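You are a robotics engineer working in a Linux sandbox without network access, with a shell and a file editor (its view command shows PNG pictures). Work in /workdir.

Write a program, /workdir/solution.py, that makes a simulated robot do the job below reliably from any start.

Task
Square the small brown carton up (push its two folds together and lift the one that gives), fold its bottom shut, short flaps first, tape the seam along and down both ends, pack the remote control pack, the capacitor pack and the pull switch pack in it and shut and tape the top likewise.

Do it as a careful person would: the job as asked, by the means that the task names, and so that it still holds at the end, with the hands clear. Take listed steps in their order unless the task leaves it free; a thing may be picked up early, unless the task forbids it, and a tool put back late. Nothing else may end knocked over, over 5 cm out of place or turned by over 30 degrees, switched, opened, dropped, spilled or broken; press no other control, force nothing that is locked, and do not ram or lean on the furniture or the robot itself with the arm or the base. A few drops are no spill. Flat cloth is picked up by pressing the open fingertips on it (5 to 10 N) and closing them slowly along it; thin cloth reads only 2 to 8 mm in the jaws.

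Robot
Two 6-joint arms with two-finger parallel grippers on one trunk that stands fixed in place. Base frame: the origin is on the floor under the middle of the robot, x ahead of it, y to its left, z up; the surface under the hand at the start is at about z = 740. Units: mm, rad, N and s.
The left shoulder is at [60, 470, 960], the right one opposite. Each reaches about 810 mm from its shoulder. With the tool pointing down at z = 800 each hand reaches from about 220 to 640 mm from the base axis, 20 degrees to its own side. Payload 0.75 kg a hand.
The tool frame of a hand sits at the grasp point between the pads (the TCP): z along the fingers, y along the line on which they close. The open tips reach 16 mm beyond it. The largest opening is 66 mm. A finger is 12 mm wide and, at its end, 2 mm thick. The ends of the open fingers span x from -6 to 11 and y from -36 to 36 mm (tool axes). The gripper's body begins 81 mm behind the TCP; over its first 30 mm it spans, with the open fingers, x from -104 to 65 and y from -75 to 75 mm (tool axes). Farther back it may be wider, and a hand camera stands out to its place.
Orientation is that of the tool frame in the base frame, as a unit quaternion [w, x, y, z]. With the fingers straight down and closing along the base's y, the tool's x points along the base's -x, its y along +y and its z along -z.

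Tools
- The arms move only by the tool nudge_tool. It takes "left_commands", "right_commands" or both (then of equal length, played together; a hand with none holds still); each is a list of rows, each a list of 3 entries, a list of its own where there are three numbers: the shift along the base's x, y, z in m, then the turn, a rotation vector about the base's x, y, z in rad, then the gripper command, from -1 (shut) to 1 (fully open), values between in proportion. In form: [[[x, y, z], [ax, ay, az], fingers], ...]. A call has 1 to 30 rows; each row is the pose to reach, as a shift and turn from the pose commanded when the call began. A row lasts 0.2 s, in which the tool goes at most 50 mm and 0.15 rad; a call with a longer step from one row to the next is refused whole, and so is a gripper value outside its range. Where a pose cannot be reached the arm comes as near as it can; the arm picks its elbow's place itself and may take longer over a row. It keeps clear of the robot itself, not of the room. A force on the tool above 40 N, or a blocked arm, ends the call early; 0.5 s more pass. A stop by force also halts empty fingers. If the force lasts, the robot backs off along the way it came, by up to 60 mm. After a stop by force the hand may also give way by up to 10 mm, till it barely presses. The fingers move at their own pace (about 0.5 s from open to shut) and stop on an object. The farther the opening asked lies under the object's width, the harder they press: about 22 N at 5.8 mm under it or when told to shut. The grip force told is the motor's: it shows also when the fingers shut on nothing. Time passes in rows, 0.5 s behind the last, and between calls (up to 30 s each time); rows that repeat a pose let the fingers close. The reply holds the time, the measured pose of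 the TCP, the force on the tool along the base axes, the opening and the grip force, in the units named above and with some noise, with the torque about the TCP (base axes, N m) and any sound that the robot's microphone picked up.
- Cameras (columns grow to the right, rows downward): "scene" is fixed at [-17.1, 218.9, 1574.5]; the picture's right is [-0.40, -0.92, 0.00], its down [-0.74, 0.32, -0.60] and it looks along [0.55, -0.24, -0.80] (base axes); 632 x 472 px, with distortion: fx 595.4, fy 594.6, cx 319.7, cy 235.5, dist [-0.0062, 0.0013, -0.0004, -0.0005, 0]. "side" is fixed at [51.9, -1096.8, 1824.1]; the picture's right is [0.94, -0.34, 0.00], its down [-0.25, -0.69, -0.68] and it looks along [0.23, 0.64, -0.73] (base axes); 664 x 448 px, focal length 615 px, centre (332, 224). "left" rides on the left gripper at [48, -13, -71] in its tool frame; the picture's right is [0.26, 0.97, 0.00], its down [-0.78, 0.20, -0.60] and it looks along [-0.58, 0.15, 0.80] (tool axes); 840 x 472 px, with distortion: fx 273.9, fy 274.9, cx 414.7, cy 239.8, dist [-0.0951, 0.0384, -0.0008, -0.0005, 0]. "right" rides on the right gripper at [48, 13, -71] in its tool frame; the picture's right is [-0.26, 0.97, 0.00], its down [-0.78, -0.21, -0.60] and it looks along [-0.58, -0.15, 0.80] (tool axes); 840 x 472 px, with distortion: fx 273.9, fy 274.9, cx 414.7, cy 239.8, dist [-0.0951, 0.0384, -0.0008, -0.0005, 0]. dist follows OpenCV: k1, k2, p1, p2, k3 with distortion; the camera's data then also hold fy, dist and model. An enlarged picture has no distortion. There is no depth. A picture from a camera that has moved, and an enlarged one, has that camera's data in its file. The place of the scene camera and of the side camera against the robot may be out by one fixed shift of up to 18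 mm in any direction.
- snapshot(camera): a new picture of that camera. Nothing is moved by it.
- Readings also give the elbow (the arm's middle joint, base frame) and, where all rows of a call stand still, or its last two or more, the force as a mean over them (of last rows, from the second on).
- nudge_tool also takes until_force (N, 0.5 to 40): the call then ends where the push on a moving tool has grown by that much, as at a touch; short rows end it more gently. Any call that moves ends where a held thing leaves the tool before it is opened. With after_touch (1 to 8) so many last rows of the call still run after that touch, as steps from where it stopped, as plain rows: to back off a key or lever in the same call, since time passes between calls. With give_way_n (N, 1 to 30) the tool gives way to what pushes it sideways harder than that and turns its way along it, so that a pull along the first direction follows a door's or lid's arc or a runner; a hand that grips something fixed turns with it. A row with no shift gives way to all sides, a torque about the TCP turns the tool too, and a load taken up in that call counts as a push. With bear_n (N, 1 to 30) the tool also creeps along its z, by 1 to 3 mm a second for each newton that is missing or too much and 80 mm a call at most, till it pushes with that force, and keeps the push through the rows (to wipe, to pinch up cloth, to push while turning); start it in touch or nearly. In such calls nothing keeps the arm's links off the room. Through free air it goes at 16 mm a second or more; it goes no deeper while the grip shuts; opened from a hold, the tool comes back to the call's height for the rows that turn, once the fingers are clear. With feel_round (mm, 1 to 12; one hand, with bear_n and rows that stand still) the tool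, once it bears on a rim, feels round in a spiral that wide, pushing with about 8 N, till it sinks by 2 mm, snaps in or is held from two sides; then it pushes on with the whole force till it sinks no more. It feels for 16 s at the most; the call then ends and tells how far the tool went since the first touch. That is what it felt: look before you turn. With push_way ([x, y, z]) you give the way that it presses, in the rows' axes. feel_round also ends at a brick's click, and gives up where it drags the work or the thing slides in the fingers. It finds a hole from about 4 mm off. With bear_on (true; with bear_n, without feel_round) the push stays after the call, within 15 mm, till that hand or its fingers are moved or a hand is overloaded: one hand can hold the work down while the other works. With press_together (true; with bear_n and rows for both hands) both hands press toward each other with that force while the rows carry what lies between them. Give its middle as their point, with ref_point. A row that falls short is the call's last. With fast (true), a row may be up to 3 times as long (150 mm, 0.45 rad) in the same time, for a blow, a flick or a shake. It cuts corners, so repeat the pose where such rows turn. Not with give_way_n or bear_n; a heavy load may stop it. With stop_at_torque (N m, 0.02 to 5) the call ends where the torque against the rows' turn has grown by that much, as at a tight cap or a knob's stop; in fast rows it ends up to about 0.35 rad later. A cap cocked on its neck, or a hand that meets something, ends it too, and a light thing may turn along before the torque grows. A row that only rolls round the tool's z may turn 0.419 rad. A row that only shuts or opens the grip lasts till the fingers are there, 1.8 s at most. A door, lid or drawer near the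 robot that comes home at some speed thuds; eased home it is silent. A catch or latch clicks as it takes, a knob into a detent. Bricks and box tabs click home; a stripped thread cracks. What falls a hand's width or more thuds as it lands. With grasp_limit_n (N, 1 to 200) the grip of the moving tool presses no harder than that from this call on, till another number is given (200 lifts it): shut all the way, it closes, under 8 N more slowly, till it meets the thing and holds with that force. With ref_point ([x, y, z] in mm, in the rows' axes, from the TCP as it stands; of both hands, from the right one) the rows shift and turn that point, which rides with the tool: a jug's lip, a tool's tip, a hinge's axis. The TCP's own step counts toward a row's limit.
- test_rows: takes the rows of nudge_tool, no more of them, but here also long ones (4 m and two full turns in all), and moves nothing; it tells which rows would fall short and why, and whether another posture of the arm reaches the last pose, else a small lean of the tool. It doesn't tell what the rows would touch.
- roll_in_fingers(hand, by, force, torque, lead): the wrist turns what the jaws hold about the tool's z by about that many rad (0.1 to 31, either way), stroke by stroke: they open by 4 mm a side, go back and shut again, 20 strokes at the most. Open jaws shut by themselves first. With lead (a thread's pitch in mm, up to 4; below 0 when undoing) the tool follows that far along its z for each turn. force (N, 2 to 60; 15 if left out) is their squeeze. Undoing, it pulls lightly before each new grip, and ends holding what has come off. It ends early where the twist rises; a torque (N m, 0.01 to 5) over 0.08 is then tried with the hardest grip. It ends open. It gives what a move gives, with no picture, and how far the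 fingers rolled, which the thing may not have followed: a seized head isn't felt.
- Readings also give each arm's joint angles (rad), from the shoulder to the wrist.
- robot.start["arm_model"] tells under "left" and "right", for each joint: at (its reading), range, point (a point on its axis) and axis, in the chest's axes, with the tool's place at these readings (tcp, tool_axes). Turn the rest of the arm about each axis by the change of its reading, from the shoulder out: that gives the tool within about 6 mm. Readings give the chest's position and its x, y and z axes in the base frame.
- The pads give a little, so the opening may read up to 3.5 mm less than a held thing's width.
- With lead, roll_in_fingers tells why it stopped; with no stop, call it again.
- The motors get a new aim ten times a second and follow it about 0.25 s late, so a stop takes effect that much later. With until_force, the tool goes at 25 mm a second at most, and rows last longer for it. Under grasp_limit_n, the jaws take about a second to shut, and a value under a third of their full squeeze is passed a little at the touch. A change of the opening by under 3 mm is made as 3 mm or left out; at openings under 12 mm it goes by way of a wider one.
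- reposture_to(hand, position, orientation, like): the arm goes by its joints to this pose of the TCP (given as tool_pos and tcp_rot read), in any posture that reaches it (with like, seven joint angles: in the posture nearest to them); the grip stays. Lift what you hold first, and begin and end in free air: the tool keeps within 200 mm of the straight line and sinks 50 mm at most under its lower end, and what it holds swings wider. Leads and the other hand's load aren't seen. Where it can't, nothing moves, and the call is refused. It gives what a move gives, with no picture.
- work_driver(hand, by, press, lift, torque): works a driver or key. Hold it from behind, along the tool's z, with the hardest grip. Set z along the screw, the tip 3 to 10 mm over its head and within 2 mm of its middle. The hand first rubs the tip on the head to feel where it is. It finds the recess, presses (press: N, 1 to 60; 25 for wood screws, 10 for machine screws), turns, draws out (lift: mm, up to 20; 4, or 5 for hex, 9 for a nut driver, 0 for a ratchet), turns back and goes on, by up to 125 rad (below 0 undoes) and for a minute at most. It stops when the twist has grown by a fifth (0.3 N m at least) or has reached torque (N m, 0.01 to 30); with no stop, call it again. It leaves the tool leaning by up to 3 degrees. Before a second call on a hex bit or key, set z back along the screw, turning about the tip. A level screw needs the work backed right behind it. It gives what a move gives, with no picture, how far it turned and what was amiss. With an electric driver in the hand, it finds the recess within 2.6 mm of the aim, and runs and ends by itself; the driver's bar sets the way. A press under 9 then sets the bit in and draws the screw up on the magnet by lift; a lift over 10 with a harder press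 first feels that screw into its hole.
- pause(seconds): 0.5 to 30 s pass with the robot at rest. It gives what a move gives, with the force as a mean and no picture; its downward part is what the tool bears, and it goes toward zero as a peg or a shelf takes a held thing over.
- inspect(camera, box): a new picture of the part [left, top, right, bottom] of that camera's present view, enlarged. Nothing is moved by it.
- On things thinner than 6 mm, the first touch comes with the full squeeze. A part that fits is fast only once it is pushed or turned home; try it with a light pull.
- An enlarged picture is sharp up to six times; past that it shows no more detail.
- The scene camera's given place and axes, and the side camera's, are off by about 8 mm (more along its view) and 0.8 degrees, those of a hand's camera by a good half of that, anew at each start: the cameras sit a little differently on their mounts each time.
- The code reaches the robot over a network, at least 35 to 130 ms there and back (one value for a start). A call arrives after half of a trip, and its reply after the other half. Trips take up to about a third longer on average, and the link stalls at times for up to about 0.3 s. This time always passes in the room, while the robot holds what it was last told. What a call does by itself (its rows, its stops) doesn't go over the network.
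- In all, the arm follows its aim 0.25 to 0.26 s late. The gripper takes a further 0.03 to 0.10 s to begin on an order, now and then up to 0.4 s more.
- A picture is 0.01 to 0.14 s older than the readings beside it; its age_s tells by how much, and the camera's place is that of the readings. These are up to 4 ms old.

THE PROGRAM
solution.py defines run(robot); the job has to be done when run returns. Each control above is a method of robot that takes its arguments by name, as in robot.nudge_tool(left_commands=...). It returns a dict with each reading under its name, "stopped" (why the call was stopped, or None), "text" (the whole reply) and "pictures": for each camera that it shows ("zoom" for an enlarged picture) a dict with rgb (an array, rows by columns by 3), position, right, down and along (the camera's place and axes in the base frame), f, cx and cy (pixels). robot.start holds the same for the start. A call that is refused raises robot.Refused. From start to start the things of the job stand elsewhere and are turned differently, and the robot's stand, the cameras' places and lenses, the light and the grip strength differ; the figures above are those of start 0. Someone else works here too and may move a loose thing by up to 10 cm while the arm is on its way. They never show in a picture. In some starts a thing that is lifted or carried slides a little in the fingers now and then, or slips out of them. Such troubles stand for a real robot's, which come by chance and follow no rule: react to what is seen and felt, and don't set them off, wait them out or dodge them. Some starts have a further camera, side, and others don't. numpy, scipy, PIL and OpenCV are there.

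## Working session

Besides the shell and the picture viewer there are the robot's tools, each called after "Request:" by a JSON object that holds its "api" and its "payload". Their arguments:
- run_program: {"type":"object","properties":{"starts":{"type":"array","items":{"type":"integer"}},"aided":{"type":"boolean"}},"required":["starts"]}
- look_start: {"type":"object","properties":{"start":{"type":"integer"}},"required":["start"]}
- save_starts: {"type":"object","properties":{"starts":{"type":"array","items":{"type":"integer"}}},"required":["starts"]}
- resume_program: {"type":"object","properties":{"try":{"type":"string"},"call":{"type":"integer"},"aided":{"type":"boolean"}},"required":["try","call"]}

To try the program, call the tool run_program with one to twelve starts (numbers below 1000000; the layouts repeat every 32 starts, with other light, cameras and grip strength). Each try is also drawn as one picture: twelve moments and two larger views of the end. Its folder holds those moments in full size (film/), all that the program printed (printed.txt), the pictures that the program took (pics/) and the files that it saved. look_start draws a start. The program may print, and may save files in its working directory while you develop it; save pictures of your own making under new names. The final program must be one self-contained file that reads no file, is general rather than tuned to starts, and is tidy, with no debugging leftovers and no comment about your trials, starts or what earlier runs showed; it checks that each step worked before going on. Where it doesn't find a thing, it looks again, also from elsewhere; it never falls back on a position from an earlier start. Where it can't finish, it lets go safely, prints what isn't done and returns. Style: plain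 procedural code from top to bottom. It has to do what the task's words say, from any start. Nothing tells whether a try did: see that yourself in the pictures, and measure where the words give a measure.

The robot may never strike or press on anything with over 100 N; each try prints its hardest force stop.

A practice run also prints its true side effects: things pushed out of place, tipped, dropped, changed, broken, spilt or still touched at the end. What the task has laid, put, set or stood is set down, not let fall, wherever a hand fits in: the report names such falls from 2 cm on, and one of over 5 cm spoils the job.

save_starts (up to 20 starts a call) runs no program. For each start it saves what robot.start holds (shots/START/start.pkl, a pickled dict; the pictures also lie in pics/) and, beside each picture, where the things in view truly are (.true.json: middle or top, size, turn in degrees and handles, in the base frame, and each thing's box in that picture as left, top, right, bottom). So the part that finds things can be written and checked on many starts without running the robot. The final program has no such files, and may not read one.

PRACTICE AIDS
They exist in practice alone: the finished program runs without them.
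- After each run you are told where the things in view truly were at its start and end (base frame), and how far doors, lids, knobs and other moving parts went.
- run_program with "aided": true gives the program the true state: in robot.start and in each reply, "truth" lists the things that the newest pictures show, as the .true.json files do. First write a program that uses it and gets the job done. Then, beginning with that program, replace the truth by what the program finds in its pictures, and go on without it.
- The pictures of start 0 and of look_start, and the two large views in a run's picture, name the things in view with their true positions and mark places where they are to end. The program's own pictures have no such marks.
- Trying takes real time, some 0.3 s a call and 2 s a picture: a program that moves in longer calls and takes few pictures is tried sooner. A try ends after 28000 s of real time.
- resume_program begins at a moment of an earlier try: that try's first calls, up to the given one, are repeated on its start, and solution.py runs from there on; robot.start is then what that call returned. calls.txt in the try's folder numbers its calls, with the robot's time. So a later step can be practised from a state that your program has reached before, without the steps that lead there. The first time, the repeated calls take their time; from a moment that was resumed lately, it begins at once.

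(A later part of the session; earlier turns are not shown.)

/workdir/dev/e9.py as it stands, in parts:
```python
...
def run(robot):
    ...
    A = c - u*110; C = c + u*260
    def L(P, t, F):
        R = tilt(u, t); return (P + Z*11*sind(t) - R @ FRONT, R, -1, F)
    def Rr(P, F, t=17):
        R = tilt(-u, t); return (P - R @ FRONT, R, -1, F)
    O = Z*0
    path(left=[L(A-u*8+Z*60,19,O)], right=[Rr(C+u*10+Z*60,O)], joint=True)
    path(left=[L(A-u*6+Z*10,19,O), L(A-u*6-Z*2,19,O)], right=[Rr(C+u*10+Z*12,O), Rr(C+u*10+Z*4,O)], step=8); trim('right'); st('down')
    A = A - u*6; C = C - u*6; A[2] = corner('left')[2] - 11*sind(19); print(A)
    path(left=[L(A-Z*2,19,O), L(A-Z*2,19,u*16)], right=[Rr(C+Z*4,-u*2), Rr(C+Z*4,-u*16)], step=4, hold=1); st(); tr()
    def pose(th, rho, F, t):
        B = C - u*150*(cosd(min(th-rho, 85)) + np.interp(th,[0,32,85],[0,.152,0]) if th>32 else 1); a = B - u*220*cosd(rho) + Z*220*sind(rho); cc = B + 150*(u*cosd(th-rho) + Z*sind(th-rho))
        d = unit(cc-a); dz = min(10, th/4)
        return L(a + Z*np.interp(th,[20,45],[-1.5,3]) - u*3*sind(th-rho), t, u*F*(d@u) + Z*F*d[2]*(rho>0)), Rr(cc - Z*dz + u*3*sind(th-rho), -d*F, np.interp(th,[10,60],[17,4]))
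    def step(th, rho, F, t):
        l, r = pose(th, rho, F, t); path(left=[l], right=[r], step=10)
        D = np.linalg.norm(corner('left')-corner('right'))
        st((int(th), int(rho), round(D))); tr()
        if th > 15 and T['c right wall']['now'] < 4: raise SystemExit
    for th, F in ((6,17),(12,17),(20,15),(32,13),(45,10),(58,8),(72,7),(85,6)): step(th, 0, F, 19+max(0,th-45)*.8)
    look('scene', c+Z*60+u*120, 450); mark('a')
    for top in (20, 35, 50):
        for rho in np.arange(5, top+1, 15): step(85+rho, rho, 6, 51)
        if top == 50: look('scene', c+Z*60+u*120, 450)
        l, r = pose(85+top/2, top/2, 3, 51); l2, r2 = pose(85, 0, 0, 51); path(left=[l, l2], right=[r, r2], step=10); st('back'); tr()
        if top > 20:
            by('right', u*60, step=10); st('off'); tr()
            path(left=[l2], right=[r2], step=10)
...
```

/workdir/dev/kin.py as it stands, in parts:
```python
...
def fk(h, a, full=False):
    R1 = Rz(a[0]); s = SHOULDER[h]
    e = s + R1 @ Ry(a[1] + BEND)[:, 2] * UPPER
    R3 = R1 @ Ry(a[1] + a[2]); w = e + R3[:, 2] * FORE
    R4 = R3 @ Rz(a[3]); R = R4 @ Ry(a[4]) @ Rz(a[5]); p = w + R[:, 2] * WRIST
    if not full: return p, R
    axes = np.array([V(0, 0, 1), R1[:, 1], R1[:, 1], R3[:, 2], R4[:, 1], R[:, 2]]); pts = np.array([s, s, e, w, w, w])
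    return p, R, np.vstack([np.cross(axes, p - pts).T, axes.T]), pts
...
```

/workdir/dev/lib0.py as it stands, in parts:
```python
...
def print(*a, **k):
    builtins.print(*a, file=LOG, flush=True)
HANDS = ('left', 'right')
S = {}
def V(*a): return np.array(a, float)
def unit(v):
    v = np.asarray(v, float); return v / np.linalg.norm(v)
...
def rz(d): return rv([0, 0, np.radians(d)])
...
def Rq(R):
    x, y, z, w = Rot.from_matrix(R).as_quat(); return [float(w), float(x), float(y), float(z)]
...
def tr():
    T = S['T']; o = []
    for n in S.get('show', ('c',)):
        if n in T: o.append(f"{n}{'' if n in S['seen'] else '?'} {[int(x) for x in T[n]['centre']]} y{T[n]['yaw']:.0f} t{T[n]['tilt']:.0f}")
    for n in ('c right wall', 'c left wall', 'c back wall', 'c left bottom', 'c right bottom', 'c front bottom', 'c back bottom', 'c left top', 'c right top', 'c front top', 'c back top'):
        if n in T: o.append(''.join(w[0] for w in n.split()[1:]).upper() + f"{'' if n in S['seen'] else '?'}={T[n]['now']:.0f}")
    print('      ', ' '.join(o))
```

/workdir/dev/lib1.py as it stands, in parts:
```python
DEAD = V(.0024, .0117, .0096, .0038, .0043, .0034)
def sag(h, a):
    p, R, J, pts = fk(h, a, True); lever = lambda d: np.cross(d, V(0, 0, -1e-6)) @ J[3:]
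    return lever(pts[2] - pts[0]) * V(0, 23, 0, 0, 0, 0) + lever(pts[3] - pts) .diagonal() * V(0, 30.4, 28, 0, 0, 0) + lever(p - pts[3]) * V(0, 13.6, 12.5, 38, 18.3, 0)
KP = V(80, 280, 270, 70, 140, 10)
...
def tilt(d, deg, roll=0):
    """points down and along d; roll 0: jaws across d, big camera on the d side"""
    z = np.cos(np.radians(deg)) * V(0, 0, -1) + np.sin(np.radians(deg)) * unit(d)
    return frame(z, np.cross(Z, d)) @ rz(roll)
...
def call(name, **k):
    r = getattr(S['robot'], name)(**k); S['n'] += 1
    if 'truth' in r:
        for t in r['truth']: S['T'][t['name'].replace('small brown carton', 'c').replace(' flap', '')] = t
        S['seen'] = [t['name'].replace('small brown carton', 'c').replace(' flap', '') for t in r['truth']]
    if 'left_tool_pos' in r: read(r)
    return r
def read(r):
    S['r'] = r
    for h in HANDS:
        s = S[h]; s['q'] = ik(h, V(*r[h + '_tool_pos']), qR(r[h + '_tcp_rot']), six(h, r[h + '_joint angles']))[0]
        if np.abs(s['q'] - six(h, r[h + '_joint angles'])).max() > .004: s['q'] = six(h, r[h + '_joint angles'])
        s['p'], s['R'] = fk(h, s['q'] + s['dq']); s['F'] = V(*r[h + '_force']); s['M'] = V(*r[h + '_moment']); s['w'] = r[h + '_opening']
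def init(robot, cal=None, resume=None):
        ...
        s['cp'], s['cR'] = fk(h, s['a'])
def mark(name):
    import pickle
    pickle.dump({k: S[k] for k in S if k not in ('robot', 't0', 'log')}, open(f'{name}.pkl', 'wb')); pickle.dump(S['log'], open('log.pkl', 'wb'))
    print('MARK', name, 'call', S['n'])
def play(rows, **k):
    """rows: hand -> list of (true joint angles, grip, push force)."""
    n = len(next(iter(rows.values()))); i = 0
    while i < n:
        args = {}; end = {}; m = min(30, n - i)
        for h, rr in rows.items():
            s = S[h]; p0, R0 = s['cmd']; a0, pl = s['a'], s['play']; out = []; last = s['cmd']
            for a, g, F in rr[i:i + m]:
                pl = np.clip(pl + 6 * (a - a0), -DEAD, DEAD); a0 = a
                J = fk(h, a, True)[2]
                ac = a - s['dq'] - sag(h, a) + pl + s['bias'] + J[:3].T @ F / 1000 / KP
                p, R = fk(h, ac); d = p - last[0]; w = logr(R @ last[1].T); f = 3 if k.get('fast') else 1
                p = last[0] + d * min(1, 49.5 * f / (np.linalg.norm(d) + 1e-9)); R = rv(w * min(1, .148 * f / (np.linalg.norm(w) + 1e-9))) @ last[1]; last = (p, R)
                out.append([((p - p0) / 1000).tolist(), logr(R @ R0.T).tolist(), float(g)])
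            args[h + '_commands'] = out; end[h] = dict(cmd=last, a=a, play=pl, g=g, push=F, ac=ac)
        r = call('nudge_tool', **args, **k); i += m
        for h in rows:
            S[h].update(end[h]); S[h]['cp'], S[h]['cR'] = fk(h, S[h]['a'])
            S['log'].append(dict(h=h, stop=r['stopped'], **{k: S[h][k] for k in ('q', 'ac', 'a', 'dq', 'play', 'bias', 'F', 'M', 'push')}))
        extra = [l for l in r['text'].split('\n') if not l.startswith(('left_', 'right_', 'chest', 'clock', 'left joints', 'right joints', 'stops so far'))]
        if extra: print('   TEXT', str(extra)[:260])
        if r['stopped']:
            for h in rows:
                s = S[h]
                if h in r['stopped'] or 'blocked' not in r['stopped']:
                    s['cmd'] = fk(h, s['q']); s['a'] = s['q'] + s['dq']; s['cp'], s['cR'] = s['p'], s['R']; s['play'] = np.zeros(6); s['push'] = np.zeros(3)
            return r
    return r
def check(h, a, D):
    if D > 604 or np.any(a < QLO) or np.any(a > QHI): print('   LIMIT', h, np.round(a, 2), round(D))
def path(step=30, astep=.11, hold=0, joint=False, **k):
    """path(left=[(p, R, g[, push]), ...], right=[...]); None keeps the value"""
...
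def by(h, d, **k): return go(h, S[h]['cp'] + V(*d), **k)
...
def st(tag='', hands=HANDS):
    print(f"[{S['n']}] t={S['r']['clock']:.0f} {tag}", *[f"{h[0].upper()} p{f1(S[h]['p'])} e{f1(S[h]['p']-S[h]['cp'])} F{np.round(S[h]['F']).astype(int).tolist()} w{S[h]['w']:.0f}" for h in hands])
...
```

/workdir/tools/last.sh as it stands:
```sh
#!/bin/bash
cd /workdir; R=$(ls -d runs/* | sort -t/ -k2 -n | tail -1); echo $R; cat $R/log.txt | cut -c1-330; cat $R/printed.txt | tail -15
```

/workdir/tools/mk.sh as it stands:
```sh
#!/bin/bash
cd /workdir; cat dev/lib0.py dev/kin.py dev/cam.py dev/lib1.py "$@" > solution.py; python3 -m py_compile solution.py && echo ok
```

```bash
cd /workdir; cat > dev/e8.py <<'E'
sind = lambda d: np.sin(np.radians(d)); cosd = lambda d: np.cos(np.radians(d))
FRONT = V(-5.5, 0, 16)
def corner(h): return S[h]['p'] + S[h]['R'] @ FRONT
def run(robot):
    cal = 24 if abs(robot.start['left_tool_pos'][0]-327) < 4 else 25
    init(robot, cal); T = S['T']; O = Z*0; first = True
    for tl, trr, zr, F in ((22,11,3,26), (22,7,3,26), (22,14,3,26), (22,26,8,26), (22,26,4,26), (18,11,3,26), (26,11,3,26), (30,11,3,26), (22,11,3,20), (22,26,8,20), (22,11,6,30)):
        c = V(*T['c']['centre']); u = rz(T['c']['yaw']) @ X; c[2] = 740
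        u2 = unit(u*.5 - Y*.5); A = c - u*110; C = c + u*260
        def L(P, F): R = tilt(u, tl); return (P + Z*11*sind(tl) - R @ FRONT, R, -1, F)
        def Rr(P, F): R = tilt(-u, trr); return (P - R @ FRONT, R, -1, F)
        if first: path(left=[L(A-u*8+Z*60,O)], right=[Rr(C+u*10+Z*60,O)], joint=True); first = False
        path(left=[L(A-u*4+Z*14,O), L(A-u*4-Z*2,O)], right=[Rr(C+u*10+Z*16,O), Rr(C+u*10+Z*zr,O)], step=8)
        A = A - u*4; C = C - u*4; z0 = corner('left')[2] - 11*sind(tl)
        path(left=[L(A-Z*2,O), L(A-Z*2,u*F/2), L(A-Z*2,u*F)], right=[Rr(C+Z*zr,-u*2), Rr(C+Z*zr,-u*F/2), Rr(C+Z*zr,-u*F)], step=4, hold=1)
        zc = corner('right')[2]; o = []
        for k in range(2):
            by('right', Z*12, step=4); o.append((round(T['c right wall']['now']), T['c']['tilt']))
        print((tl, trr, zr, F), 'z0 %.1f zl %.1f zr %.1f -> %.1f' % (z0, corner('left')[2]-11*sind(tl), zc, corner('right')[2]), o, np.round(S['left']['F']), np.round(S['right']['F']))
        path(left=[L(A-Z*2,u*8), L(A-Z*1,O), L(A-u*8+Z*10,O)], right=[Rr(C+Z*(zr+6),-u*8), Rr(C+Z*(zr+4),O), Rr(C+u*12+Z*12,O)], step=6)
E
tools/mk.sh dev/e8.py
```

```text
ok
```

Request:
{"api": "run_program", "payload": {"starts": [24,25], "aided": true}}

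```text
start 24: the program ran to its end; ended at 96 s after 58 calls; force stops 0; side effects: tape gun is still touched; picture: runs/021_start24/film.png
truly, at the start (base frame, mm): small brown carton middle [378.0, 115.0, 742.0], turned -90.0 degrees; remote control pack middle [573.0, -40.0, 755.0], turned -91.0 degrees; small brown carton inside top [333.0, 115.0, 818.0], turned -90.0 degrees; capacitor pack middle [573.0, -215.0, 759.0], turned -88.0 degrees; pull switch pack middle [483.0, -225.0, 757.0], turned -91.0 degrees; small brown carton left bottom flap middle [293.0, 150.0, 748.0], turned to 0.0 degrees (shut 90.0, open 0.0); small brown carton left wall middle [378.0, 150.0, 748.0], turned to 2.0 degrees (shut 90.0, open 0.0); small brown carton front bottom flap middle [289.0, 115.0, 742.0], turned to 0.0 degrees (shut 90.0, open 0.0); small brown carton back bottom flap middle [289.0, -35.0, 751.0], turned to 0.0 degrees (shut 90.0, open 0.0); small brown carton right bottom flap middle [293.0, -70.0, 744.0], turned to -0.0 degrees (shut 90.0, open 0.0); small brown carton back wall middle [378.0, -35.0, 751.0], turned to 178.0 degrees (shut 90.0, open 0.0); small brown carton left top flap middle [463.0, 150.0, 748.0], turned to 0.0 degrees (shut 90.0, open 0.0); small brown carton right wall middle [378.0, -70.0, 744.0], turned to 2.0 degrees (shut 90.0, open 0.0); small brown carton front top flap middle [467.0, 115.0, 742.0], turned to 0.0 degrees (shut 90.0, open 0.0); small brown carton back top flap middle [467.0, -35.0, 751.0], turned to 0.0 degrees (shut 90.0, open 0.0); small brown carton right top flap middle [463.0, -70.0, 744.0], turned to -0.0 degrees (shut 90.0, open 0.0)
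truly, at the end (base frame, mm): small brown carton middle [386.0, 173.0, 742.0], turned -94.0 degrees; remote control pack middle [573.0, -40.0, 755.0], turned -91.0 degrees; small brown carton inside top [342.0, 176.0, 818.0], turned -94.0 degrees; capacitor pack middle [573.0, -215.0, 759.0], turned -88.0 degrees; pull switch pack middle [483.0, -225.0, 757.0], turned -91.0 degrees; red tape gun middle [421.0, 361.0, 769.0], turned 6.0 degrees; small brown carton left wall middle [389.0, 208.0, 748.0], turned to 2.0 degrees (shut 90.0, open 0.0); small brown carton right wall middle [372.0, -12.0, 744.0], turned to 2.0 degrees (shut 90.0, open 0.0); small brown carton left bottom flap middle [304.0, 214.0, 748.0], turned to 0.0 degrees (shut 90.0, open 0.0); small brown carton left top flap middle [473.0, 202.0, 748.0], turned to 0.0 degrees (shut 90.0, open 0.0); small brown carton right bottom flap middle [288.0, -5.0, 744.0], turned to -0.0 degrees (shut 90.0, open 0.0); small brown carton right top flap middle [457.0, -18.0, 744.0], turned to 0.1 degrees (shut 90.0, open 0.0); small brown carton back wall middle [375.0, 24.0, 751.0], turned to 178.0 degrees (shut 90.0, open 0.0); small brown carton front bottom flap middle [297.0, 180.0, 742.0], turned to 0.0 degrees (shut 90.0, open 0.0); small brown carton front top flap middle [475.0, 167.0, 742.0], turned to 0.2 degrees (shut 90.0, open 0.0); small brown carton back bottom flap middle [286.0, 30.0, 751.0], turned to 0.1 degrees (shut 90.0, open 0.0)
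truly, parts that move: small brown carton left bottom flap turns from 90 (shut) to 0 (open) degrees: 0 at the start, 0 to 0 on the way, 0 at the end; small brown carton left wall turns from 90 (shut) to 0 (open) degrees: 2 at the start, 2 to 12.3 on the way, 2 at the end; small brown carton front bottom flap turns from 90 (shut) to 0 (open) degrees: 0 at the start, 0 to 0 on the way, 0 at the end; small brown carton back bottom flap turns from 90 (shut) to 0 (open) degrees: 0 at the start, 0 to 0.1 on the way, 0.1 at the end; small brown carton right bottom flap turns from 90 (shut) to 0 (open) degrees: -0 at the start, -0 to -0 on the way, -0 at the end; small brown carton back wall turns from 90 (shut) to 0 (open) degrees: 178 at the start, 167.7 to 178 on the way, 178 at the end; small brown carton left top flap turns from 90 (shut) to 0 (open) degrees: 0 at the start, 0 to 0 on the way, 0 at the end; small brown carton right wall turns from 90 (shut) to 0 (open) degrees: 2 at the start, 2 to 12.3 on the way, 2 at the end

start 25: the program ran to its end; ended at 93 s after 58 calls; force stops 1, the hardest at 40 N; side effects: none; picture: runs/021_start25/film.png
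truly, at the start (base frame, mm): small brown carton middle [378.0, 115.0, 742.0], turned -90.0 degrees; remote control pack middle [573.0, -40.0, 755.0], turned -91.0 degrees; small brown carton inside top [333.0, 115.0, 818.0], turned -90.0 degrees; capacitor pack middle [573.0, -215.0, 759.0], turned -88.0 degrees; pull switch pack middle [483.0, -225.0, 757.0], turned -91.0 degrees; small brown carton left wall middle [378.0, 150.0, 748.0], turned to 2.0 degrees (shut 90.0, open 0.0); small brown carton left top flap middle [463.0, 150.0, 748.0], turned to 0.0 degrees (shut 90.0, open 0.0); small brown carton front top flap middle [467.0, 115.0, 742.0], turned to 0.0 degrees (shut 90.0, open 0.0); small brown carton left bottom flap middle [293.0, 150.0, 748.0], turned to 0.0 degrees (shut 90.0, open 0.0); small brown carton front bottom flap middle [289.0, 115.0, 742.0], turned to 0.0 degrees (shut 90.0, open 0.0); small brown carton back wall middle [378.0, -35.0, 751.0], turned to 178.0 degrees (shut 90.0, open 0.0); small brown carton back top flap middle [467.0, -35.0, 751.0], turned to 0.0 degrees (shut 90.0, open 0.0); small brown carton back bottom flap middle [289.0, -35.0, 751.0], turned to 0.0 degrees (shut 90.0, open 0.0); red tape gun middle [418.0, 355.0, 769.0], turned 10.0 degrees; small brown carton right wall middle [378.0, -70.0, 744.0], turned to 2.0 degrees (shut 90.0, open 0.0); carton leaflet middle [738.0, 60.0, 873.0], turned -90.0 degrees
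truly, at the end (base frame, mm): small brown carton middle [389.0, 141.0, 742.0], turned -92.0 degrees; remote control pack middle [573.0, -40.0, 755.0], turned -91.0 degrees; small brown carton inside top [344.0, 142.0, 818.0], turned -92.0 degrees; capacitor pack middle [573.0, -215.0, 759.0], turned -88.0 degrees; pull switch pack middle [483.0, -225.0, 757.0], turned -91.0 degrees; small brown carton right wall middle [384.0, -45.0, 744.0], turned to 2.0 degrees (shut 90.0, open 0.0); red tape gun middle [436.0, 394.0, 769.0], turned 4.0 degrees; small brown carton back wall middle [385.0, -9.0, 751.0], turned to 178.0 degrees (shut 90.0, open 0.0); small brown carton right top flap middle [469.0, -47.0, 744.0], turned to -0.0 degrees (shut 90.0, open 0.0); small brown carton right bottom flap middle [299.0, -42.0, 744.0], turned to -0.0 degrees (shut 90.0, open 0.0); small brown carton left wall middle [390.0, 176.0, 748.0], turned to 2.0 degrees (shut 90.0, open 0.0); small brown carton back top flap middle [474.0, -12.0, 751.0], turned to 0.0 degrees (shut 90.0, open 0.0); small brown carton back bottom flap middle [296.0, -7.0, 751.0], turned to 0.0 degrees (shut 90.0, open 0.0); small brown carton left top flap middle [475.0, 173.0, 748.0], turned to 0.0 degrees (shut 90.0, open 0.0); small brown carton left bottom flap middle [305.0, 178.0, 748.0], turned to 0.0 degrees (shut 90.0, open 0.0); small brown carton front top flap middle [478.0, 138.0, 742.0], turned to -0.0 degrees (shut 90.0, open 0.0)
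truly, parts that move: small brown carton left wall turns from 90 (shut) to 0 (open) degrees: 2 at the start, 2 to 12.3 on the way, 2 at the end; small brown carton left top flap turns from 90 (shut) to 0 (open) degrees: 0 at the start, 0 to 0 on the way, 0 at the end; small brown carton front top flap turns from 90 (shut) to 0 (open) degrees: 0 at the start, 0 to 0 on the way, -0 at the end; small brown carton left bottom flap turns from 90 (shut) to 0 (open) degrees: 0 at the start, 0 to 0 on the way, 0 at the end; small brown carton front bottom flap turns from 90 (shut) to 0 (open) degrees: 0 at the start, 0 to 0 on the way, 0 at the end; small brown carton back wall turns from 90 (shut) to 0 (open) degrees: 178 at the start, 167.7 to 178 on the way, 178 at the end; small brown carton back top flap turns from 90 (shut) to 0 (open) degrees: 0 at the start, 0 to 0 on the way, 0 at the end; small brown carton back bottom flap turns from 90 (shut) to 0 (open) degrees: 0 at the start, 0 to 0 on the way, 0 at the end
```

```bash
cd /workdir; cat runs/021_start2?/log.txt
```

```text
(22, 11, 3, 26) z0 740.5 zl 740.6 zr 744.7 -> 768.3 [(6, 0), (11, 0)] [-5. 26.  7.] [  0. -20.  -3.]
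(22, 7, 3, 26) z0 740.4 zl 740.6 zr 743.2 -> 770.1 [(6, 0), (12, 0)] [-4. 23.  2.] [  0. -22.  -2.]
(22, 14, 3, 26) z0 740.7 zl 740.9 zr 745.0 -> 766.9 [(5, 0), (11, 0)] [-2. 21.  1.] [ -1. -22.  -3.]
(22, 26, 8, 26) z0 740.3 zl 740.7 zr 750.6 -> 776.2 [(6, 0), (12, 0)] [-1. 22.  1.] [  4. -16.  -2.]
(22, 26, 4, 26) z0 740.4 zl 740.3 zr 747.2 -> 768.0 [(4, 0), (9, 0)] [-4. 25.  6.] [  5. -18.  -2.]
(18, 11, 3, 26) z0 740.1 zl 740.2 zr 745.8 -> 769.4 [(2, 1), (11, 0)] [-3. 24.  4.] [  0. -18.  -2.]
(26, 11, 3, 26) z0 740.5 zl 740.7 zr 746.5 -> 770.8 [(6, 0), (12, 0)] [-2. 23.  7.] [  1. -16.  -3.]
(30, 11, 3, 26) z0 744.5 zl 744.3 zr 748.2 -> 767.4 [(2, 1), (2, 3)] [-8. 25. 14.] [  2. -20.  -4.]
(22, 11, 3, 20) z0 740.4 zl 740.6 zr 746.1 -> 768.7 [(5, 0), (11, 0)] [-4. 19.  3.] [  1. -13.  -4.]
(22, 26, 8, 20) z0 740.4 zl 740.5 zr 749.8 -> 774.1 [(5, 0), (11, 0)] [-1. 18.  4.] [  4. -12.  -4.]
(22, 11, 6, 30) z0 745.6 zl 744.8 zr 750.5 -> 771.2 [(2, 1), (2, 3)] [-2. 27. 14.] [ -2. -22.  -4.]
(22, 11, 3, 26) z0 741.6 zl 741.8 zr 745.4 -> 768.6 [(5, 0), (10, 0)] [-5. 25.  5.] [ -0. -21.  -2.]
(22, 7, 3, 26) z0 741.5 zl 741.7 zr 746.6 -> 768.6 [(5, 0), (10, 0)] [-3. 25.  9.] [  0. -19.  -3.]
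(22, 14, 3, 26) z0 741.6 zl 742.0 zr 746.5 -> 769.0 [(5, 0), (10, 0)] [-4. 26.  8.] [ -1. -21.  -2.]
(22, 26, 8, 26) z0 741.7 zl 741.7 zr 750.7 -> 775.0 [(7, 0), (12, 0)] [-4. 24.  7.] [  2. -17.  -2.]
(22, 26, 4, 26) z0 741.8 zl 741.7 zr 746.1 -> 769.0 [(5, 0), (10, 0)] [-4. 23.  6.] [  4. -16.  -3.]
(18, 11, 3, 26) z0 741.8 zl 741.4 zr 745.9 -> 769.1 [(5, 0), (10, 0)] [-4. 25.  6.] [  0. -19.  -2.]
   TEXT ['stopped in row 2 (left hand): the force on the tool passed its limit at 40 N (the readings are from after the stop); the commanded pose is now the measured one']
(26, 11, 3, 26) z0 742.1 zl 742.5 zr 746.3 -> 762.9 [(2, 0), (2, 0)] [-1.  1.  0.] [-0.  1. -4.]
(30, 11, 3, 26) z0 751.1 zl 744.3 zr 762.7 -> 789.9 [(2, 0), (2, 0)] [1. 1. 0.] [ 1.  1. -4.]
(22, 11, 3, 20) z0 741.5 zl 742.8 zr 760.9 -> 786.1 [(2, 0), (2, 0)] [-2. -0.  3.] [ 1.  0. -4.]
(22, 26, 8, 20) z0 741.1 zl 743.4 zr 765.9 -> 789.7 [(2, 0), (2, 0)] [-2.  0.  1.] [ 3.  4. -4.]
(22, 11, 6, 30) z0 741.6 zl 743.9 zr 767.0 -> 794.2 [(2, 0), (2, 0)] [1. 0. 1.] [ 1.  0. -5.]
```

```bash
cd /workdir
python3 - <<'E'
s=open('dev/lib1.py').read()
a=s.index("        if r['stopped']:"); b=s.index("def check")
s=s[:a]+"""        if r['stopped']:
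            for h in rows: sync(h)
            return r
    return r
def sync(h):
    s = S[h]; q = s['q']; s['cmd'] = fk(h, q - sag(h, q)); s['a'] = q + s['dq']; s['cp'], s['cR'] = fk(h, s['a'])
    s.update(play=np.zeros(6), bias=np.zeros(6), push=np.zeros(3))
    call('reposture_to', hand=h, position=s['cmd'][0].tolist(), orientation=Rq(s['cmd'][1]), like=list(S['r'][h + '_joint angles']))
"""+s[b:]
a=s.index("    for h in HANDS:\n        s = S[h]; p, R = fk(h, s['q'])"); b=s.index("def mark")
s=s[:a]+"    for h in HANDS: sync(h)\n"+s[b:]
s+="""sind = lambda d: np.sin(np.radians(d)); cosd = lambda d: np.cos(np.radians(d))
FRONT = V(-5.5, 0, 16); O = Z * 0
def corner(h): return S[h]['p'] + S[h]['R'] @ FRONT
"""
open('dev/lib1.py','w').write(s)
s=open('dev/e9.py').read()
s=s[s.index('def run'):]
s=s.replace("    O = Z*0\n","").replace(",19,",",22,").replace("sind(19)","sind(22)").replace("t=17","t=11").replace("[17,4]","[11,4]").replace("19+max(0,th-45)*.8","22+max(0,th-48)*.78")
s=s.replace("u*16","u*23").replace("((6,17),(12,17),(20,15),(32,13),(45,10),(58,8),(72,7),(85,6))","((6,23),(12,21),(20,17),(32,14),(45,11),(58,9),(72,8),(85,7))").replace("C+Z*4","C+Z*3")
open('dev/e9.py','w').write(s)
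E
tools/mk.sh dev/e9.py
```

```text
ok
```

Request:
{"api": "run_program", "payload": {"starts": [24], "aided": true}}

```text
start 24: the program ran to its end; ended at 14 s after 8 calls; force stops 0; side effects: spares carton right is still touched; spares carton left is still touched; spares carton back is still touched; picture: runs/022_start24/film.png
truly, at the start (base frame, mm): small brown carton middle [378.0, 115.0, 742.0], turned -90.0 degrees; remote control pack middle [573.0, -40.0, 755.0], turned -91.0 degrees; small brown carton inside top [333.0, 115.0, 818.0], turned -90.0 degrees; capacitor pack middle [573.0, -215.0, 759.0], turned -88.0 degrees; pull switch pack middle [483.0, -225.0, 757.0], turned -91.0 degrees; small brown carton left bottom flap middle [293.0, 150.0, 748.0], turned to 0.0 degrees (shut 90.0, open 0.0); small brown carton left wall middle [378.0, 150.0, 748.0], turned to 2.0 degrees (shut 90.0, open 0.0); small brown carton front bottom flap middle [289.0, 115.0, 742.0], turned to 0.0 degrees (shut 90.0, open 0.0); small brown carton back bottom flap middle [289.0, -35.0, 751.0], turned to 0.0 degrees (shut 90.0, open 0.0); small brown carton right bottom flap middle [293.0, -70.0, 744.0], turned to -0.0 degrees (shut 90.0, open 0.0); small brown carton back wall middle [378.0, -35.0, 751.0], turned to 178.0 degrees (shut 90.0, open 0.0); small brown carton left top flap middle [463.0, 150.0, 748.0], turned to 0.0 degrees (shut 90.0, open 0.0); small brown carton right wall middle [378.0, -70.0, 744.0], turned to 2.0 degrees (shut 90.0, open 0.0); small brown carton front top flap middle [467.0, 115.0, 742.0], turned to 0.0 degrees (shut 90.0, open 0.0); small brown carton back top flap middle [467.0, -35.0,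 751.0], turned to 0.0 degrees (shut 90.0, open 0.0); small brown carton right top flap middle [463.0, -70.0, 744.0], turned to -0.0 degrees (shut 90.0, open 0.0)
truly, at the end (base frame, mm): small brown carton middle [378.0, 122.0, 753.0], turned -90.0 degrees; remote control pack middle [573.0, -40.0, 755.0], turned -91.0 degrees; small brown carton inside top [333.0, 130.0, 829.0], turned -90.0 degrees; capacitor pack middle [573.0, -215.0, 759.0], turned -88.0 degrees; pull switch pack middle [483.0, -225.0, 757.0], turned -91.0 degrees; small brown carton left wall middle [378.0, 158.0, 756.0], turned to 2.0 degrees (shut 90.0, open 0.0); small brown carton right wall middle [378.0, -62.0, 774.0], turned to 2.0 degrees (shut 90.0, open 0.0); small brown carton left top flap middle [463.0, 158.0, 756.0], turned to 0.0 degrees (shut 90.0, open 0.0); small brown carton back wall middle [378.0, -26.0, 777.0], turned to 178.0 degrees (shut 90.0, open 0.0); small brown carton right bottom flap middle [293.0, -62.0, 774.0], turned to -0.0 degrees (shut 90.0, open 0.0); small brown carton right top flap middle [463.0, -61.0, 774.0], turned to -0.0 degrees (shut 90.0, open 0.0); small brown carton left bottom flap middle [293.0, 158.0, 756.0], turned to 0.0 degrees (shut 90.0, open 0.0); red tape gun middle [418.0, 355.0, 769.0], turned 10.0 degrees; small brown carton front top flap middle [467.0, 122.0, 753.0], turned to 0.0 degrees (shut 90.0, open 0.0); small brown carton back bottom flap middle [289.0, -26.0, 777.0], turned to 0.0 degrees (shut 90.0, open 0.0); small brown carton back top flap middle [467.0, -26.0, 777.0], turned to 0.0 degrees (shut 90.0, open 0.0)
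truly, parts that move: small brown carton left bottom flap turns from 90 (shut) to 0 (open) degrees: 0 at the start, 0 to 0 on the way, 0 at the end; small brown carton left wall turns from 90 (shut) to 0 (open) degrees: 2 at the start, 2 to 2 on the way, 2 at the end; small brown carton front bottom flap turns from 90 (shut) to 0 (open) degrees: 0 at the start, 0 to 0 on the way, 0 at the end; small brown carton back bottom flap turns from 90 (shut) to 0 (open) degrees: 0 at the start, 0 to 0 on the way, 0 at the end; small brown carton right bottom flap turns from 90 (shut) to 0 (open) degrees: -0 at the start, -0 to -0 on the way, -0 at the end; small brown carton back wall turns from 90 (shut) to 0 (open) degrees: 178 at the start, 178 to 178 on the way, 178 at the end; small brown carton left top flap turns from 90 (shut) to 0 (open) degrees: 0 at the start, 0 to 0 on the way, 0 at the end; small brown carton right wall turns from 90 (shut) to 0 (open) degrees: 2 at the start, 2 to 2 on the way, 2 at the end
```

```bash
cd /workdir; tools/last.sh | sed 's/ LW=.*//'
```

```text
runs/022_start24
[4] t=9 down L p[377.3, 242.2, 757.4] e[-0.7, 0.1, 2.5] F[-8, 8, 12] w0 R p[377.5, -164.1, 758.4] e[-0.5, -0.7, -0.3] F[0, 0, 2] w0
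[378.         231.         740.56112807]
[5] t=11  L p[382.2, 237.2, 760.6] e[4.2, -4.9, 5.2] F[-5, 22, 8] w0 R p[377.8, -144.7, 759.8] e[-0.2, 2.7, 2.1] F[-5, -26, 1] w0
       c [378, 122, 742] y-90 t0 RW=2
[6] t=12 (6, 0, 362) L p[382.4, 236.8, 760.8] e[4.4, -5.6, 5.4] F[0, 20, 8] w0 R p[378.1, -144.5, 766.2] e[0.1, 2.5, -2.7] F[2, -18, -6] w0
       c [378, 122, 744] y-90 t1 RW=2
[7] t=13 (12, 0, 361) L p[382.4, 236.8, 760.9] e[4.4, -5.9, 5.5] F[1, 18, 7] w0 R p[377.7, -143.6, 779.3] e[-0.3, 1.1, -3.6] F[0, -18, -5] w0
       c [378, 122, 747] y-90 t3 RW=2
[8] t=14 (20, 0, 361) L p[382.3, 237.2, 761.0] e[4.3, -5.9, 5.6] F[1, 14, 8] w0 R p[378.7, -141.5, 796.8] e[0.7, -2.4, -4.3] F[-1, -16, -4] w0
       c [378, 122, 753] y-90 t6 RW=2
```

```bash
cd /workdir; python3 - <<'E'
s=open('dev/e9.py').read()
a=s.index("    path(left=[L(A-Z*2,22,O)"); b=s.index("    def pose")
s=s[:a]+"""    path(right=[Rr(C+Z*3-u*6,-u*4)], step=5); st()
    path(left=[L(A-Z*2,22,u*f-Z*f*.15) for f in (0,8,16,22)], right=[Rr(C+Z*3-u*2,-u*f) for f in (8,14,20,24)], step=4, hold=1); st(); tr()
"""+s[b:]
open('dev/e9.py','w').write(s)
E
tools/mk.sh dev/e9.py
```

```text
ok
```

Request:
{"api": "run_program", "payload": {"starts": [24], "aided": true}}

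```text
start 24: the program ran to its end; ended at 16 s after 9 calls; force stops 0; side effects: spares carton is still touched; spares carton right is still touched; spares carton left is still touched; spares carton back is still touched; picture: runs/023_start24/film.png
truly, at the start (base frame, mm): small brown carton middle [378.0, 115.0, 742.0], turned -90.0 degrees; remote control pack middle [573.0, -40.0, 755.0], turned -91.0 degrees; small brown carton inside top [333.0, 115.0, 818.0], turned -90.0 degrees; capacitor pack middle [573.0, -215.0, 759.0], turned -88.0 degrees; pull switch pack middle [483.0, -225.0, 757.0], turned -91.0 degrees; small brown carton left bottom flap middle [293.0, 150.0, 748.0], turned to 0.0 degrees (shut 90.0, open 0.0); small brown carton left wall middle [378.0, 150.0, 748.0], turned to 2.0 degrees (shut 90.0, open 0.0); small brown carton front bottom flap middle [289.0, 115.0, 742.0], turned to 0.0 degrees (shut 90.0, open 0.0); small brown carton back bottom flap middle [289.0, -35.0, 751.0], turned to 0.0 degrees (shut 90.0, open 0.0); small brown carton right bottom flap middle [293.0, -70.0, 744.0], turned to -0.0 degrees (shut 90.0, open 0.0); small brown carton back wall middle [378.0, -35.0, 751.0], turned to 178.0 degrees (shut 90.0, open 0.0); small brown carton left top flap middle [463.0, 150.0, 748.0], turned to 0.0 degrees (shut 90.0, open 0.0); small brown carton right wall middle [378.0, -70.0, 744.0], turned to 2.0 degrees (shut 90.0, open 0.0); small brown carton front top flap middle [467.0, 115.0, 742.0], turned to 0.0 degrees (shut 90.0, open 0.0); small brown carton back top flap middle [467.0, -35.0, 751.0], turned to 0.0 degrees (shut 90.0, open 0.0); small brown carton right top flap middle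 [463.0, -70.0, 744.0], turned to -0.0 degrees (shut 90.0, open 0.0)
truly, at the end (base frame, mm): small brown carton middle [380.0, 122.0, 754.0], turned -89.0 degrees; remote control pack middle [573.0, -40.0, 755.0], turned -91.0 degrees; small brown carton inside top [336.0, 130.0, 831.0], turned -89.0 degrees; capacitor pack middle [573.0, -215.0, 759.0], turned -88.0 degrees; pull switch pack middle [483.0, -225.0, 757.0], turned -91.0 degrees; small brown carton left wall middle [379.0, 158.0, 757.0], turned to 2.0 degrees (shut 90.0, open 0.0); small brown carton right wall middle [382.0, -62.0, 776.0], turned to 2.0 degrees (shut 90.0, open 0.0); small brown carton right bottom flap middle [297.0, -62.0, 777.0], turned to -0.0 degrees (shut 90.0, open 0.0); small brown carton back wall middle [381.0, -26.0, 779.0], turned to 178.0 degrees (shut 90.0, open 0.0); small brown carton left top flap middle [464.0, 159.0, 756.0], turned to 0.0 degrees (shut 90.0, open 0.0); small brown carton left bottom flap middle [294.0, 157.0, 758.0], turned to 0.0 degrees (shut 90.0, open 0.0); small brown carton right top flap middle [467.0, -61.0, 775.0], turned to -0.0 degrees (shut 90.0, open 0.0); red tape gun middle [418.0, 355.0, 769.0], turned 10.0 degrees; small brown carton back bottom flap middle [293.0, -27.0, 780.0], turned to 0.0 degrees (shut 90.0, open 0.0); small brown carton front top flap middle [468.0, 123.0, 753.0], turned to 0.1 degrees (shut 90.0, open 0.0); small brown carton front bottom flap middle [291.0, 121.0, 755.0], turned to 0.0 degrees (shut 90.0, open 0.0)
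truly, parts that move: small brown carton left bottom flap turns from 90 (shut) to 0 (open) degrees: 0 at the start, 0 to 0 on the way, 0 at the end; small brown carton left wall turns from 90 (shut) to 0 (open) degrees: 2 at the start, 2 to 2 on the way, 2 at the end; small brown carton front bottom flap turns from 90 (shut) to 0 (open) degrees: 0 at the start, 0 to 0 on the way, 0 at the end; small brown carton back bottom flap turns from 90 (shut) to 0 (open) degrees: 0 at the start, 0 to 0 on the way, 0 at the end; small brown carton right bottom flap turns from 90 (shut) to 0 (open) degrees: -0 at the start, -0 to -0 on the way, -0 at the end; small brown carton back wall turns from 90 (shut) to 0 (open) degrees: 178 at the start, 178 to 178 on the way, 178 at the end; small brown carton left top flap turns from 90 (shut) to 0 (open) degrees: 0 at the start, 0 to 0 on the way, 0 at the end; small brown carton right wall turns from 90 (shut) to 0 (open) degrees: 2 at the start, 2 to 2 on the way, 2 at the end
```

```bash
cd /workdir; tools/last.sh | sed 's/ LW=.*//'
```

```text
runs/023_start24
[4] t=9 down L p[377.3, 242.2, 757.4] e[-0.7, 0.1, 2.5] F[-8, 8, 12] w0 R p[377.5, -164.1, 758.4] e[-0.5, -0.7, -0.3] F[0, 0, 2] w0
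[378.         231.         740.56112807]
[5] t=11  L p[379.4, 242.7, 757.4] e[1.4, 0.6, 2.5] F[-6, 5, 8] w0 R p[379.8, -141.6, 759.5] e[1.8, -0.2, 1.8] F[-6, -11, 4] w0
[6] t=12  L p[379.8, 242.7, 757.5] e[1.8, 0.6, 2.1] F[-2, 21, 2] w0 R p[378.8, -141.5, 759.5] e[0.8, 3.9, 1.9] F[6, -14, -1] w0
       c [379, 125, 742] y-90 t0 RW=2
[7] t=13 (6, 0, 365) L p[380.3, 240.5, 758.0] e[2.3, -1.9, 2.6] F[0, 18, -1] w0 R p[374.9, -143.9, 766.4] e[-3.1, 3.0, -2.5] F[4, -12, -4] w0
       c [379, 122, 744] y-91 t1 RW=2
[8] t=14 (12, 0, 365) L p[379.7, 239.7, 757.9] e[1.7, -3.0, 2.5] F[1, 17, -2] w0 R p[375.9, -143.8, 779.4] e[-2.1, 0.9, -3.5] F[-1, -19, -5] w0
       c [379, 122, 748] y-91 t3 RW=2
[9] t=16 (20, 0, 365) L p[378.1, 240.2, 757.5] e[0.1, -2.9, 2.1] F[2, 14, -2] w0 R p[380.3, -141.5, 798.7] e[2.3, -2.4, -2.4] F[-1, -16, -4] w0
       c [380, 122, 754] y-89 t6 RW=2
```

```bash
cd /workdir; python3 - <<'E'
s=open('dev/lib1.py').read()
s=s.replace("a0, pl = s['a'], s['play']","a0, pl = s['a'] + fk(h, s['a'], True)[2][:3].T @ s['push'] / 1000 / KP, s['play']")
s=s.replace("""                pl = np.clip(pl + 6 * (a - a0), -DEAD, DEAD); a0 = a
                J = fk(h, a, True)[2]
                ac = a - s['dq'] - sag(h, a) + pl + s['bias'] + J[:3].T @ F / 1000 / KP
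""","""                a1 = a + fk(h, a, True)[2][:3].T @ F / 1000 / KP
                pl = np.clip(pl + 4 * (a1 - a0), -DEAD, DEAD); a0 = a1
                ac = a1 - s['dq'] - sag(h, a) + pl + s['bias']
""")
open('dev/lib1.py','w').write(s)
E
cat > dev/e8.py <<'E'
def run(robot):
    cal = 24 if abs(robot.start['left_tool_pos'][0]-327) < 4 else 25
    init(robot, cal); T = S['T']; first = True
    for tl, trr, zr in ((22,11,3), (22,7,3), (22,26,8), (18,11,3), (18,26,8), (15,11,3), (15,26,8), (25,11,3), (25,26,8), (12,26,8), (20,32,8), (20,26,6), (20,26,10)):
        c = V(*T['c']['centre']); u = rz(T['c']['yaw']) @ X; c[2] = 740
        A = c - u*110; C = c + u*260
        def L(P, F): R = tilt(u, tl); return (P + Z*11*sind(tl) - R @ FRONT, R, -1, F)
        def Rr(P, F): R = tilt(-u, trr); return (P - R @ FRONT, R, -1, F)
        if first: path(left=[L(A-u*8+Z*60,O)], right=[Rr(C+u*10+Z*60,O)], joint=True); first = False
        sh = max(0, A[1] - 215)
        path(left=[L(A-u*8+Z*14,O), L(A-u*8+Z*3,O), L(A+u*sh+Z*3,O), L(A+u*(sh-6)+Z*3,O), L(A+u*(sh-6)-Z*2,O)], right=[Rr(C+u*(10+sh)+Z*16,O)]*4+[Rr(C+u*(10+sh)+Z*zr,O)], step=8)
        c = V(*T['c']['centre']); u = rz(T['c']['yaw']) @ X; c[2] = 740
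        A = corner('left'); z0 = A[2] - 11*sind(tl); A[2] = z0; C = A + u*366 + (C-A-u*(u@(C-A))); C[2] = 740
        path(right=[Rr(C+Z*zr,-u*3)], step=5)
        zc = corner('right')[2]; pl, pr = S['left']['cp'], S['right']['cp']
        path(left=[(None,None,None,u*f) for f in (2,10,10)], right=[(pr+Z*z,None,None,-u*f) for f,z in ((8,0),(12,0),(12,14))], step=4)
        o = []
        for F in (12,15,18,21,24,27,30):
            if F > 12: path(left=[(None,None,None,u*(F-2))], right=[(None,None,None,-u*F)])
            o.append(round(T['c right wall']['now']))
            if o[-1] > 4: break
        print((tl, trr, zr), 'z0 %.1f zl %.1f zr %.1f -> %.1f' % (z0, corner('left')[2]-11*sind(tl), zc, corner('right')[2]), F, o, np.round(S['left']['F']), np.round(S['right']['F']))
        path(left=[(None,None,None,u*8), (None,None,None,O), L(A-u*8+Z*10,O)], right=[Rr(C+Z*(zr+6),-u*8), Rr(C+Z*(zr+4),O), Rr(C+u*14+Z*12,O)], step=6)
E
tools/mk.sh dev/e8.py
```

```text
ok
```

Request:
{"api": "run_program", "payload": {"starts": [24,25], "aided": true}}

```text
start 24: the program ran to its end; ended at 187 s after 118 calls; force stops 0; side effects: none; picture: runs/024_start24/film.png
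truly, at the start (base frame, mm): small brown carton middle [378.0, 115.0, 742.0], turned -90.0 degrees; remote control pack middle [573.0, -40.0, 755.0], turned -91.0 degrees; small brown carton inside top [333.0, 115.0, 818.0], turned -90.0 degrees; capacitor pack middle [573.0, -215.0, 759.0], turned -88.0 degrees; pull switch pack middle [483.0, -225.0, 757.0], turned -91.0 degrees; small brown carton left bottom flap middle [293.0, 150.0, 748.0], turned to 0.0 degrees (shut 90.0, open 0.0); small brown carton left wall middle [378.0, 150.0, 748.0], turned to 2.0 degrees (shut 90.0, open 0.0); small brown carton front bottom flap middle [289.0, 115.0, 742.0], turned to 0.0 degrees (shut 90.0, open 0.0); small brown carton back bottom flap middle [289.0, -35.0, 751.0], turned to 0.0 degrees (shut 90.0, open 0.0); small brown carton right bottom flap middle [293.0, -70.0, 744.0], turned to -0.0 degrees (shut 90.0, open 0.0); small brown carton back wall middle [378.0, -35.0, 751.0], turned to 178.0 degrees (shut 90.0, open 0.0); small brown carton left top flap middle [463.0, 150.0, 748.0], turned to 0.0 degrees (shut 90.0, open 0.0); small brown carton right wall middle [378.0, -70.0, 744.0], turned to 2.0 degrees (shut 90.0, open 0.0); small brown carton front top flap middle [467.0, 115.0, 742.0], turned to 0.0 degrees (shut 90.0, open 0.0); small brown carton back top flap middle [467.0, -35.0, 751.0], turned to 0.0 degrees (shut 90.0, open 0.0); small brown carton right top flap middle [463.0, -70.0, 744.0], turned to -0.0 degrees (shut 90.0, open 0.0)
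truly, at the end (base frame, mm): small brown carton middle [411.0, 102.0, 742.0], turned -97.0 degrees; remote control pack middle [573.0, -40.0, 755.0], turned -91.0 degrees; small brown carton inside top [367.0, 108.0, 818.0], turned -97.0 degrees; capacitor pack middle [573.0, -215.0, 759.0], turned -88.0 degrees; pull switch pack middle [483.0, -227.0, 757.0], turned -92.0 degrees; small brown carton right wall middle [388.0, -81.0, 744.0], turned to 2.0 degrees (shut 90.0, open 0.0); small brown carton left wall middle [416.0, 137.0, 748.0], turned to 2.0 degrees (shut 90.0, open 0.0); small brown carton right bottom flap middle [304.0, -71.0, 744.0], turned to -0.1 degrees (shut 90.0, open 0.0); small brown carton back wall middle [392.0, -46.0, 751.0], turned to 178.0 degrees (shut 90.0, open 0.0); small brown carton left top flap middle [500.0, 127.0, 748.0], turned to 0.1 degrees (shut 90.0, open 0.0); small brown carton right top flap middle [472.0, -92.0, 744.0], turned to -0.0 degrees (shut 90.0, open 0.0); small brown carton left bottom flap middle [331.0, 148.0, 748.0], turned to 0.2 degrees (shut 90.0, open 0.0); small brown carton back bottom flap middle [304.0, -35.0, 751.0], turned to 0.5 degrees (shut 90.0, open 0.0); red tape gun middle [430.0, 382.0, 769.0], turned 5.0 degrees; small brown carton back top flap middle [480.0, -57.0, 751.0], turned to 0.5 degrees (shut 90.0, open 0.0); small brown carton front top flap middle [499.0, 91.0, 742.0], turned to 0.0 degrees (shut 90.0, open 0.0)
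truly, parts that move: small brown carton left bottom flap turns from 90 (shut) to 0 (open) degrees: 0 at the start, 0 to 0.2 on the way, 0.2 at the end; small brown carton left wall turns from 90 (shut) to 0 (open) degrees: 2 at the start, 2 to 6.8 on the way, 2 at the end; small brown carton front bottom flap turns from 90 (shut) to 0 (open) degrees: 0 at the start, 0 to 0.2 on the way, 0 at the end; small brown carton back bottom flap turns from 90 (shut) to 0 (open) degrees: 0 at the start, 0 to 0.5 on the way, 0.5 at the end; small brown carton right bottom flap turns from 90 (shut) to 0 (open) degrees: -0 at the start, -0.1 to -0 on the way, -0.1 at the end; small brown carton back wall turns from 90 (shut) to 0 (open) degrees: 178 at the start, 173.2 to 178 on the way, 178 at the end; small brown carton left top flap turns from 90 (shut) to 0 (open) degrees: 0 at the start, -0.1 to 0.2 on the way, 0.1 at the end; small brown carton right wall turns from 90 (shut) to 0 (open) degrees: 2 at the start, 2 to 6.8 on the way, 2 at the end

start 25: the program ran to its end; ended at 142 s after 100 calls; force stops 0; side effects: none; picture: runs/024_start25/film.png
truly, at the start (base frame, mm): small brown carton middle [378.0, 115.0, 742.0], turned -90.0 degrees; remote control pack middle [573.0, -40.0, 755.0], turned -91.0 degrees; small brown carton inside top [333.0, 115.0, 818.0], turned -90.0 degrees; capacitor pack middle [573.0, -215.0, 759.0], turned -88.0 degrees; pull switch pack middle [483.0, -225.0, 757.0], turned -91.0 degrees; small brown carton left wall middle [378.0, 150.0, 748.0], turned to 2.0 degrees (shut 90.0, open 0.0); small brown carton left top flap middle [463.0, 150.0, 748.0], turned to 0.0 degrees (shut 90.0, open 0.0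); small brown carton front top flap middle [467.0, 115.0, 742.0], turned to 0.0 degrees (shut 90.0, open 0.0); small brown carton left bottom flap middle [293.0, 150.0, 748.0], turned to 0.0 degrees (shut 90.0, open 0.0); small brown carton front bottom flap middle [289.0, 115.0, 742.0], turned to 0.0 degrees (shut 90.0, open 0.0); small brown carton back wall middle [378.0, -35.0, 751.0], turned to 178.0 degrees (shut 90.0, open 0.0); small brown carton back top flap middle [467.0, -35.0, 751.0], turned to 0.0 degrees (shut 90.0, open 0.0); small brown carton back bottom flap middle [289.0, -35.0, 751.0], turned to 0.0 degrees (shut 90.0, open 0.0); red tape gun middle [418.0, 355.0, 769.0], turned 10.0 degrees; small brown carton right wall middle [378.0, -70.0, 744.0], turned to 2.0 degrees (shut 90.0, open 0.0); carton leaflet middle [738.0, 60.0, 873.0], turned -90.0 degrees
truly, at the end (base frame, mm): remote control pack middle [574.0, -40.0, 755.0], turned -90.0 degrees; small brown carton inside top [322.0, 76.0, 818.0], turned -75.0 degrees; capacitor pack middle [573.0, -215.0, 759.0], turned -88.0 degrees; pull switch pack middle [485.0, -224.0, 757.0], turned -92.0 degrees; small brown carton right wall middle [414.0, -91.0, 744.0], turned to 2.0 degrees (shut 90.0, open 0.0); small brown carton left wall middle [356.0, 122.0, 748.0], turned to 2.0 degrees (shut 90.0, open 0.0); small brown carton right bottom flap middle [332.0, -113.0, 744.0], turned to 0.0 degrees (shut 90.0, open 0.0); small brown carton back wall middle [405.0, -57.0, 751.0], turned to 178.0 degrees (shut 90.0, open 0.0); small brown carton right top flap middle [496.0, -68.0, 744.0], turned to 0.0 degrees (shut 90.0, open 0.0); small brown carton left bottom flap middle [274.0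, 99.0, 748.0], turned to 0.0 degrees (shut 90.0, open 0.0); small brown carton left top flap middle [438.0, 144.0, 748.0], turned to 0.0 degrees (shut 90.0, open 0.0); small brown carton back bottom flap middle [319.0, -80.0, 751.0], turned to 0.0 degrees (shut 90.0, open 0.0); small brown carton back top flap middle [491.0, -33.0, 751.0], turned to -0.0 degrees (shut 90.0, open 0.0); small brown carton front bottom flap middle [279.0, 64.0, 742.0], turned to 0.0 degrees (shut 90.0, open 0.0); small brown carton front top flap middle [451.0, 111.0, 742.0], turned to 0.0 degrees (shut 90.0, open 0.0); red tape gun middle [418.0, 355.0, 769.0], turned 10.0 degrees
truly, parts that move: small brown carton left wall turns from 90 (shut) to 0 (open) degrees: 2 at the start, 2 to 6.4 on the way, 2 at the end; small brown carton left top flap turns from 90 (shut) to 0 (open) degrees: 0 at the start, 0 to 0 on the way, 0 at the end; small brown carton front top flap turns from 90 (shut) to 0 (open) degrees: 0 at the start, 0 to 0 on the way, 0 at the end; small brown carton left bottom flap turns from 90 (shut) to 0 (open) degrees: 0 at the start, 0 to 0 on the way, 0 at the end; small brown carton front bottom flap turns from 90 (shut) to 0 (open) degrees: 0 at the start, 0 to 0 on the way, 0 at the end; small brown carton back wall turns from 90 (shut) to 0 (open) degrees: 178 at the start, 173.6 to 178 on the way, 178 at the end; small brown carton back top flap turns from 90 (shut) to 0 (open) degrees: 0 at the start, 0 to 0 on the way, -0 at the end; small brown carton back bottom flap turns from 90 (shut) to 0 (open) degrees: 0 at the start, 0 to 0 on the way, 0 at the end
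```

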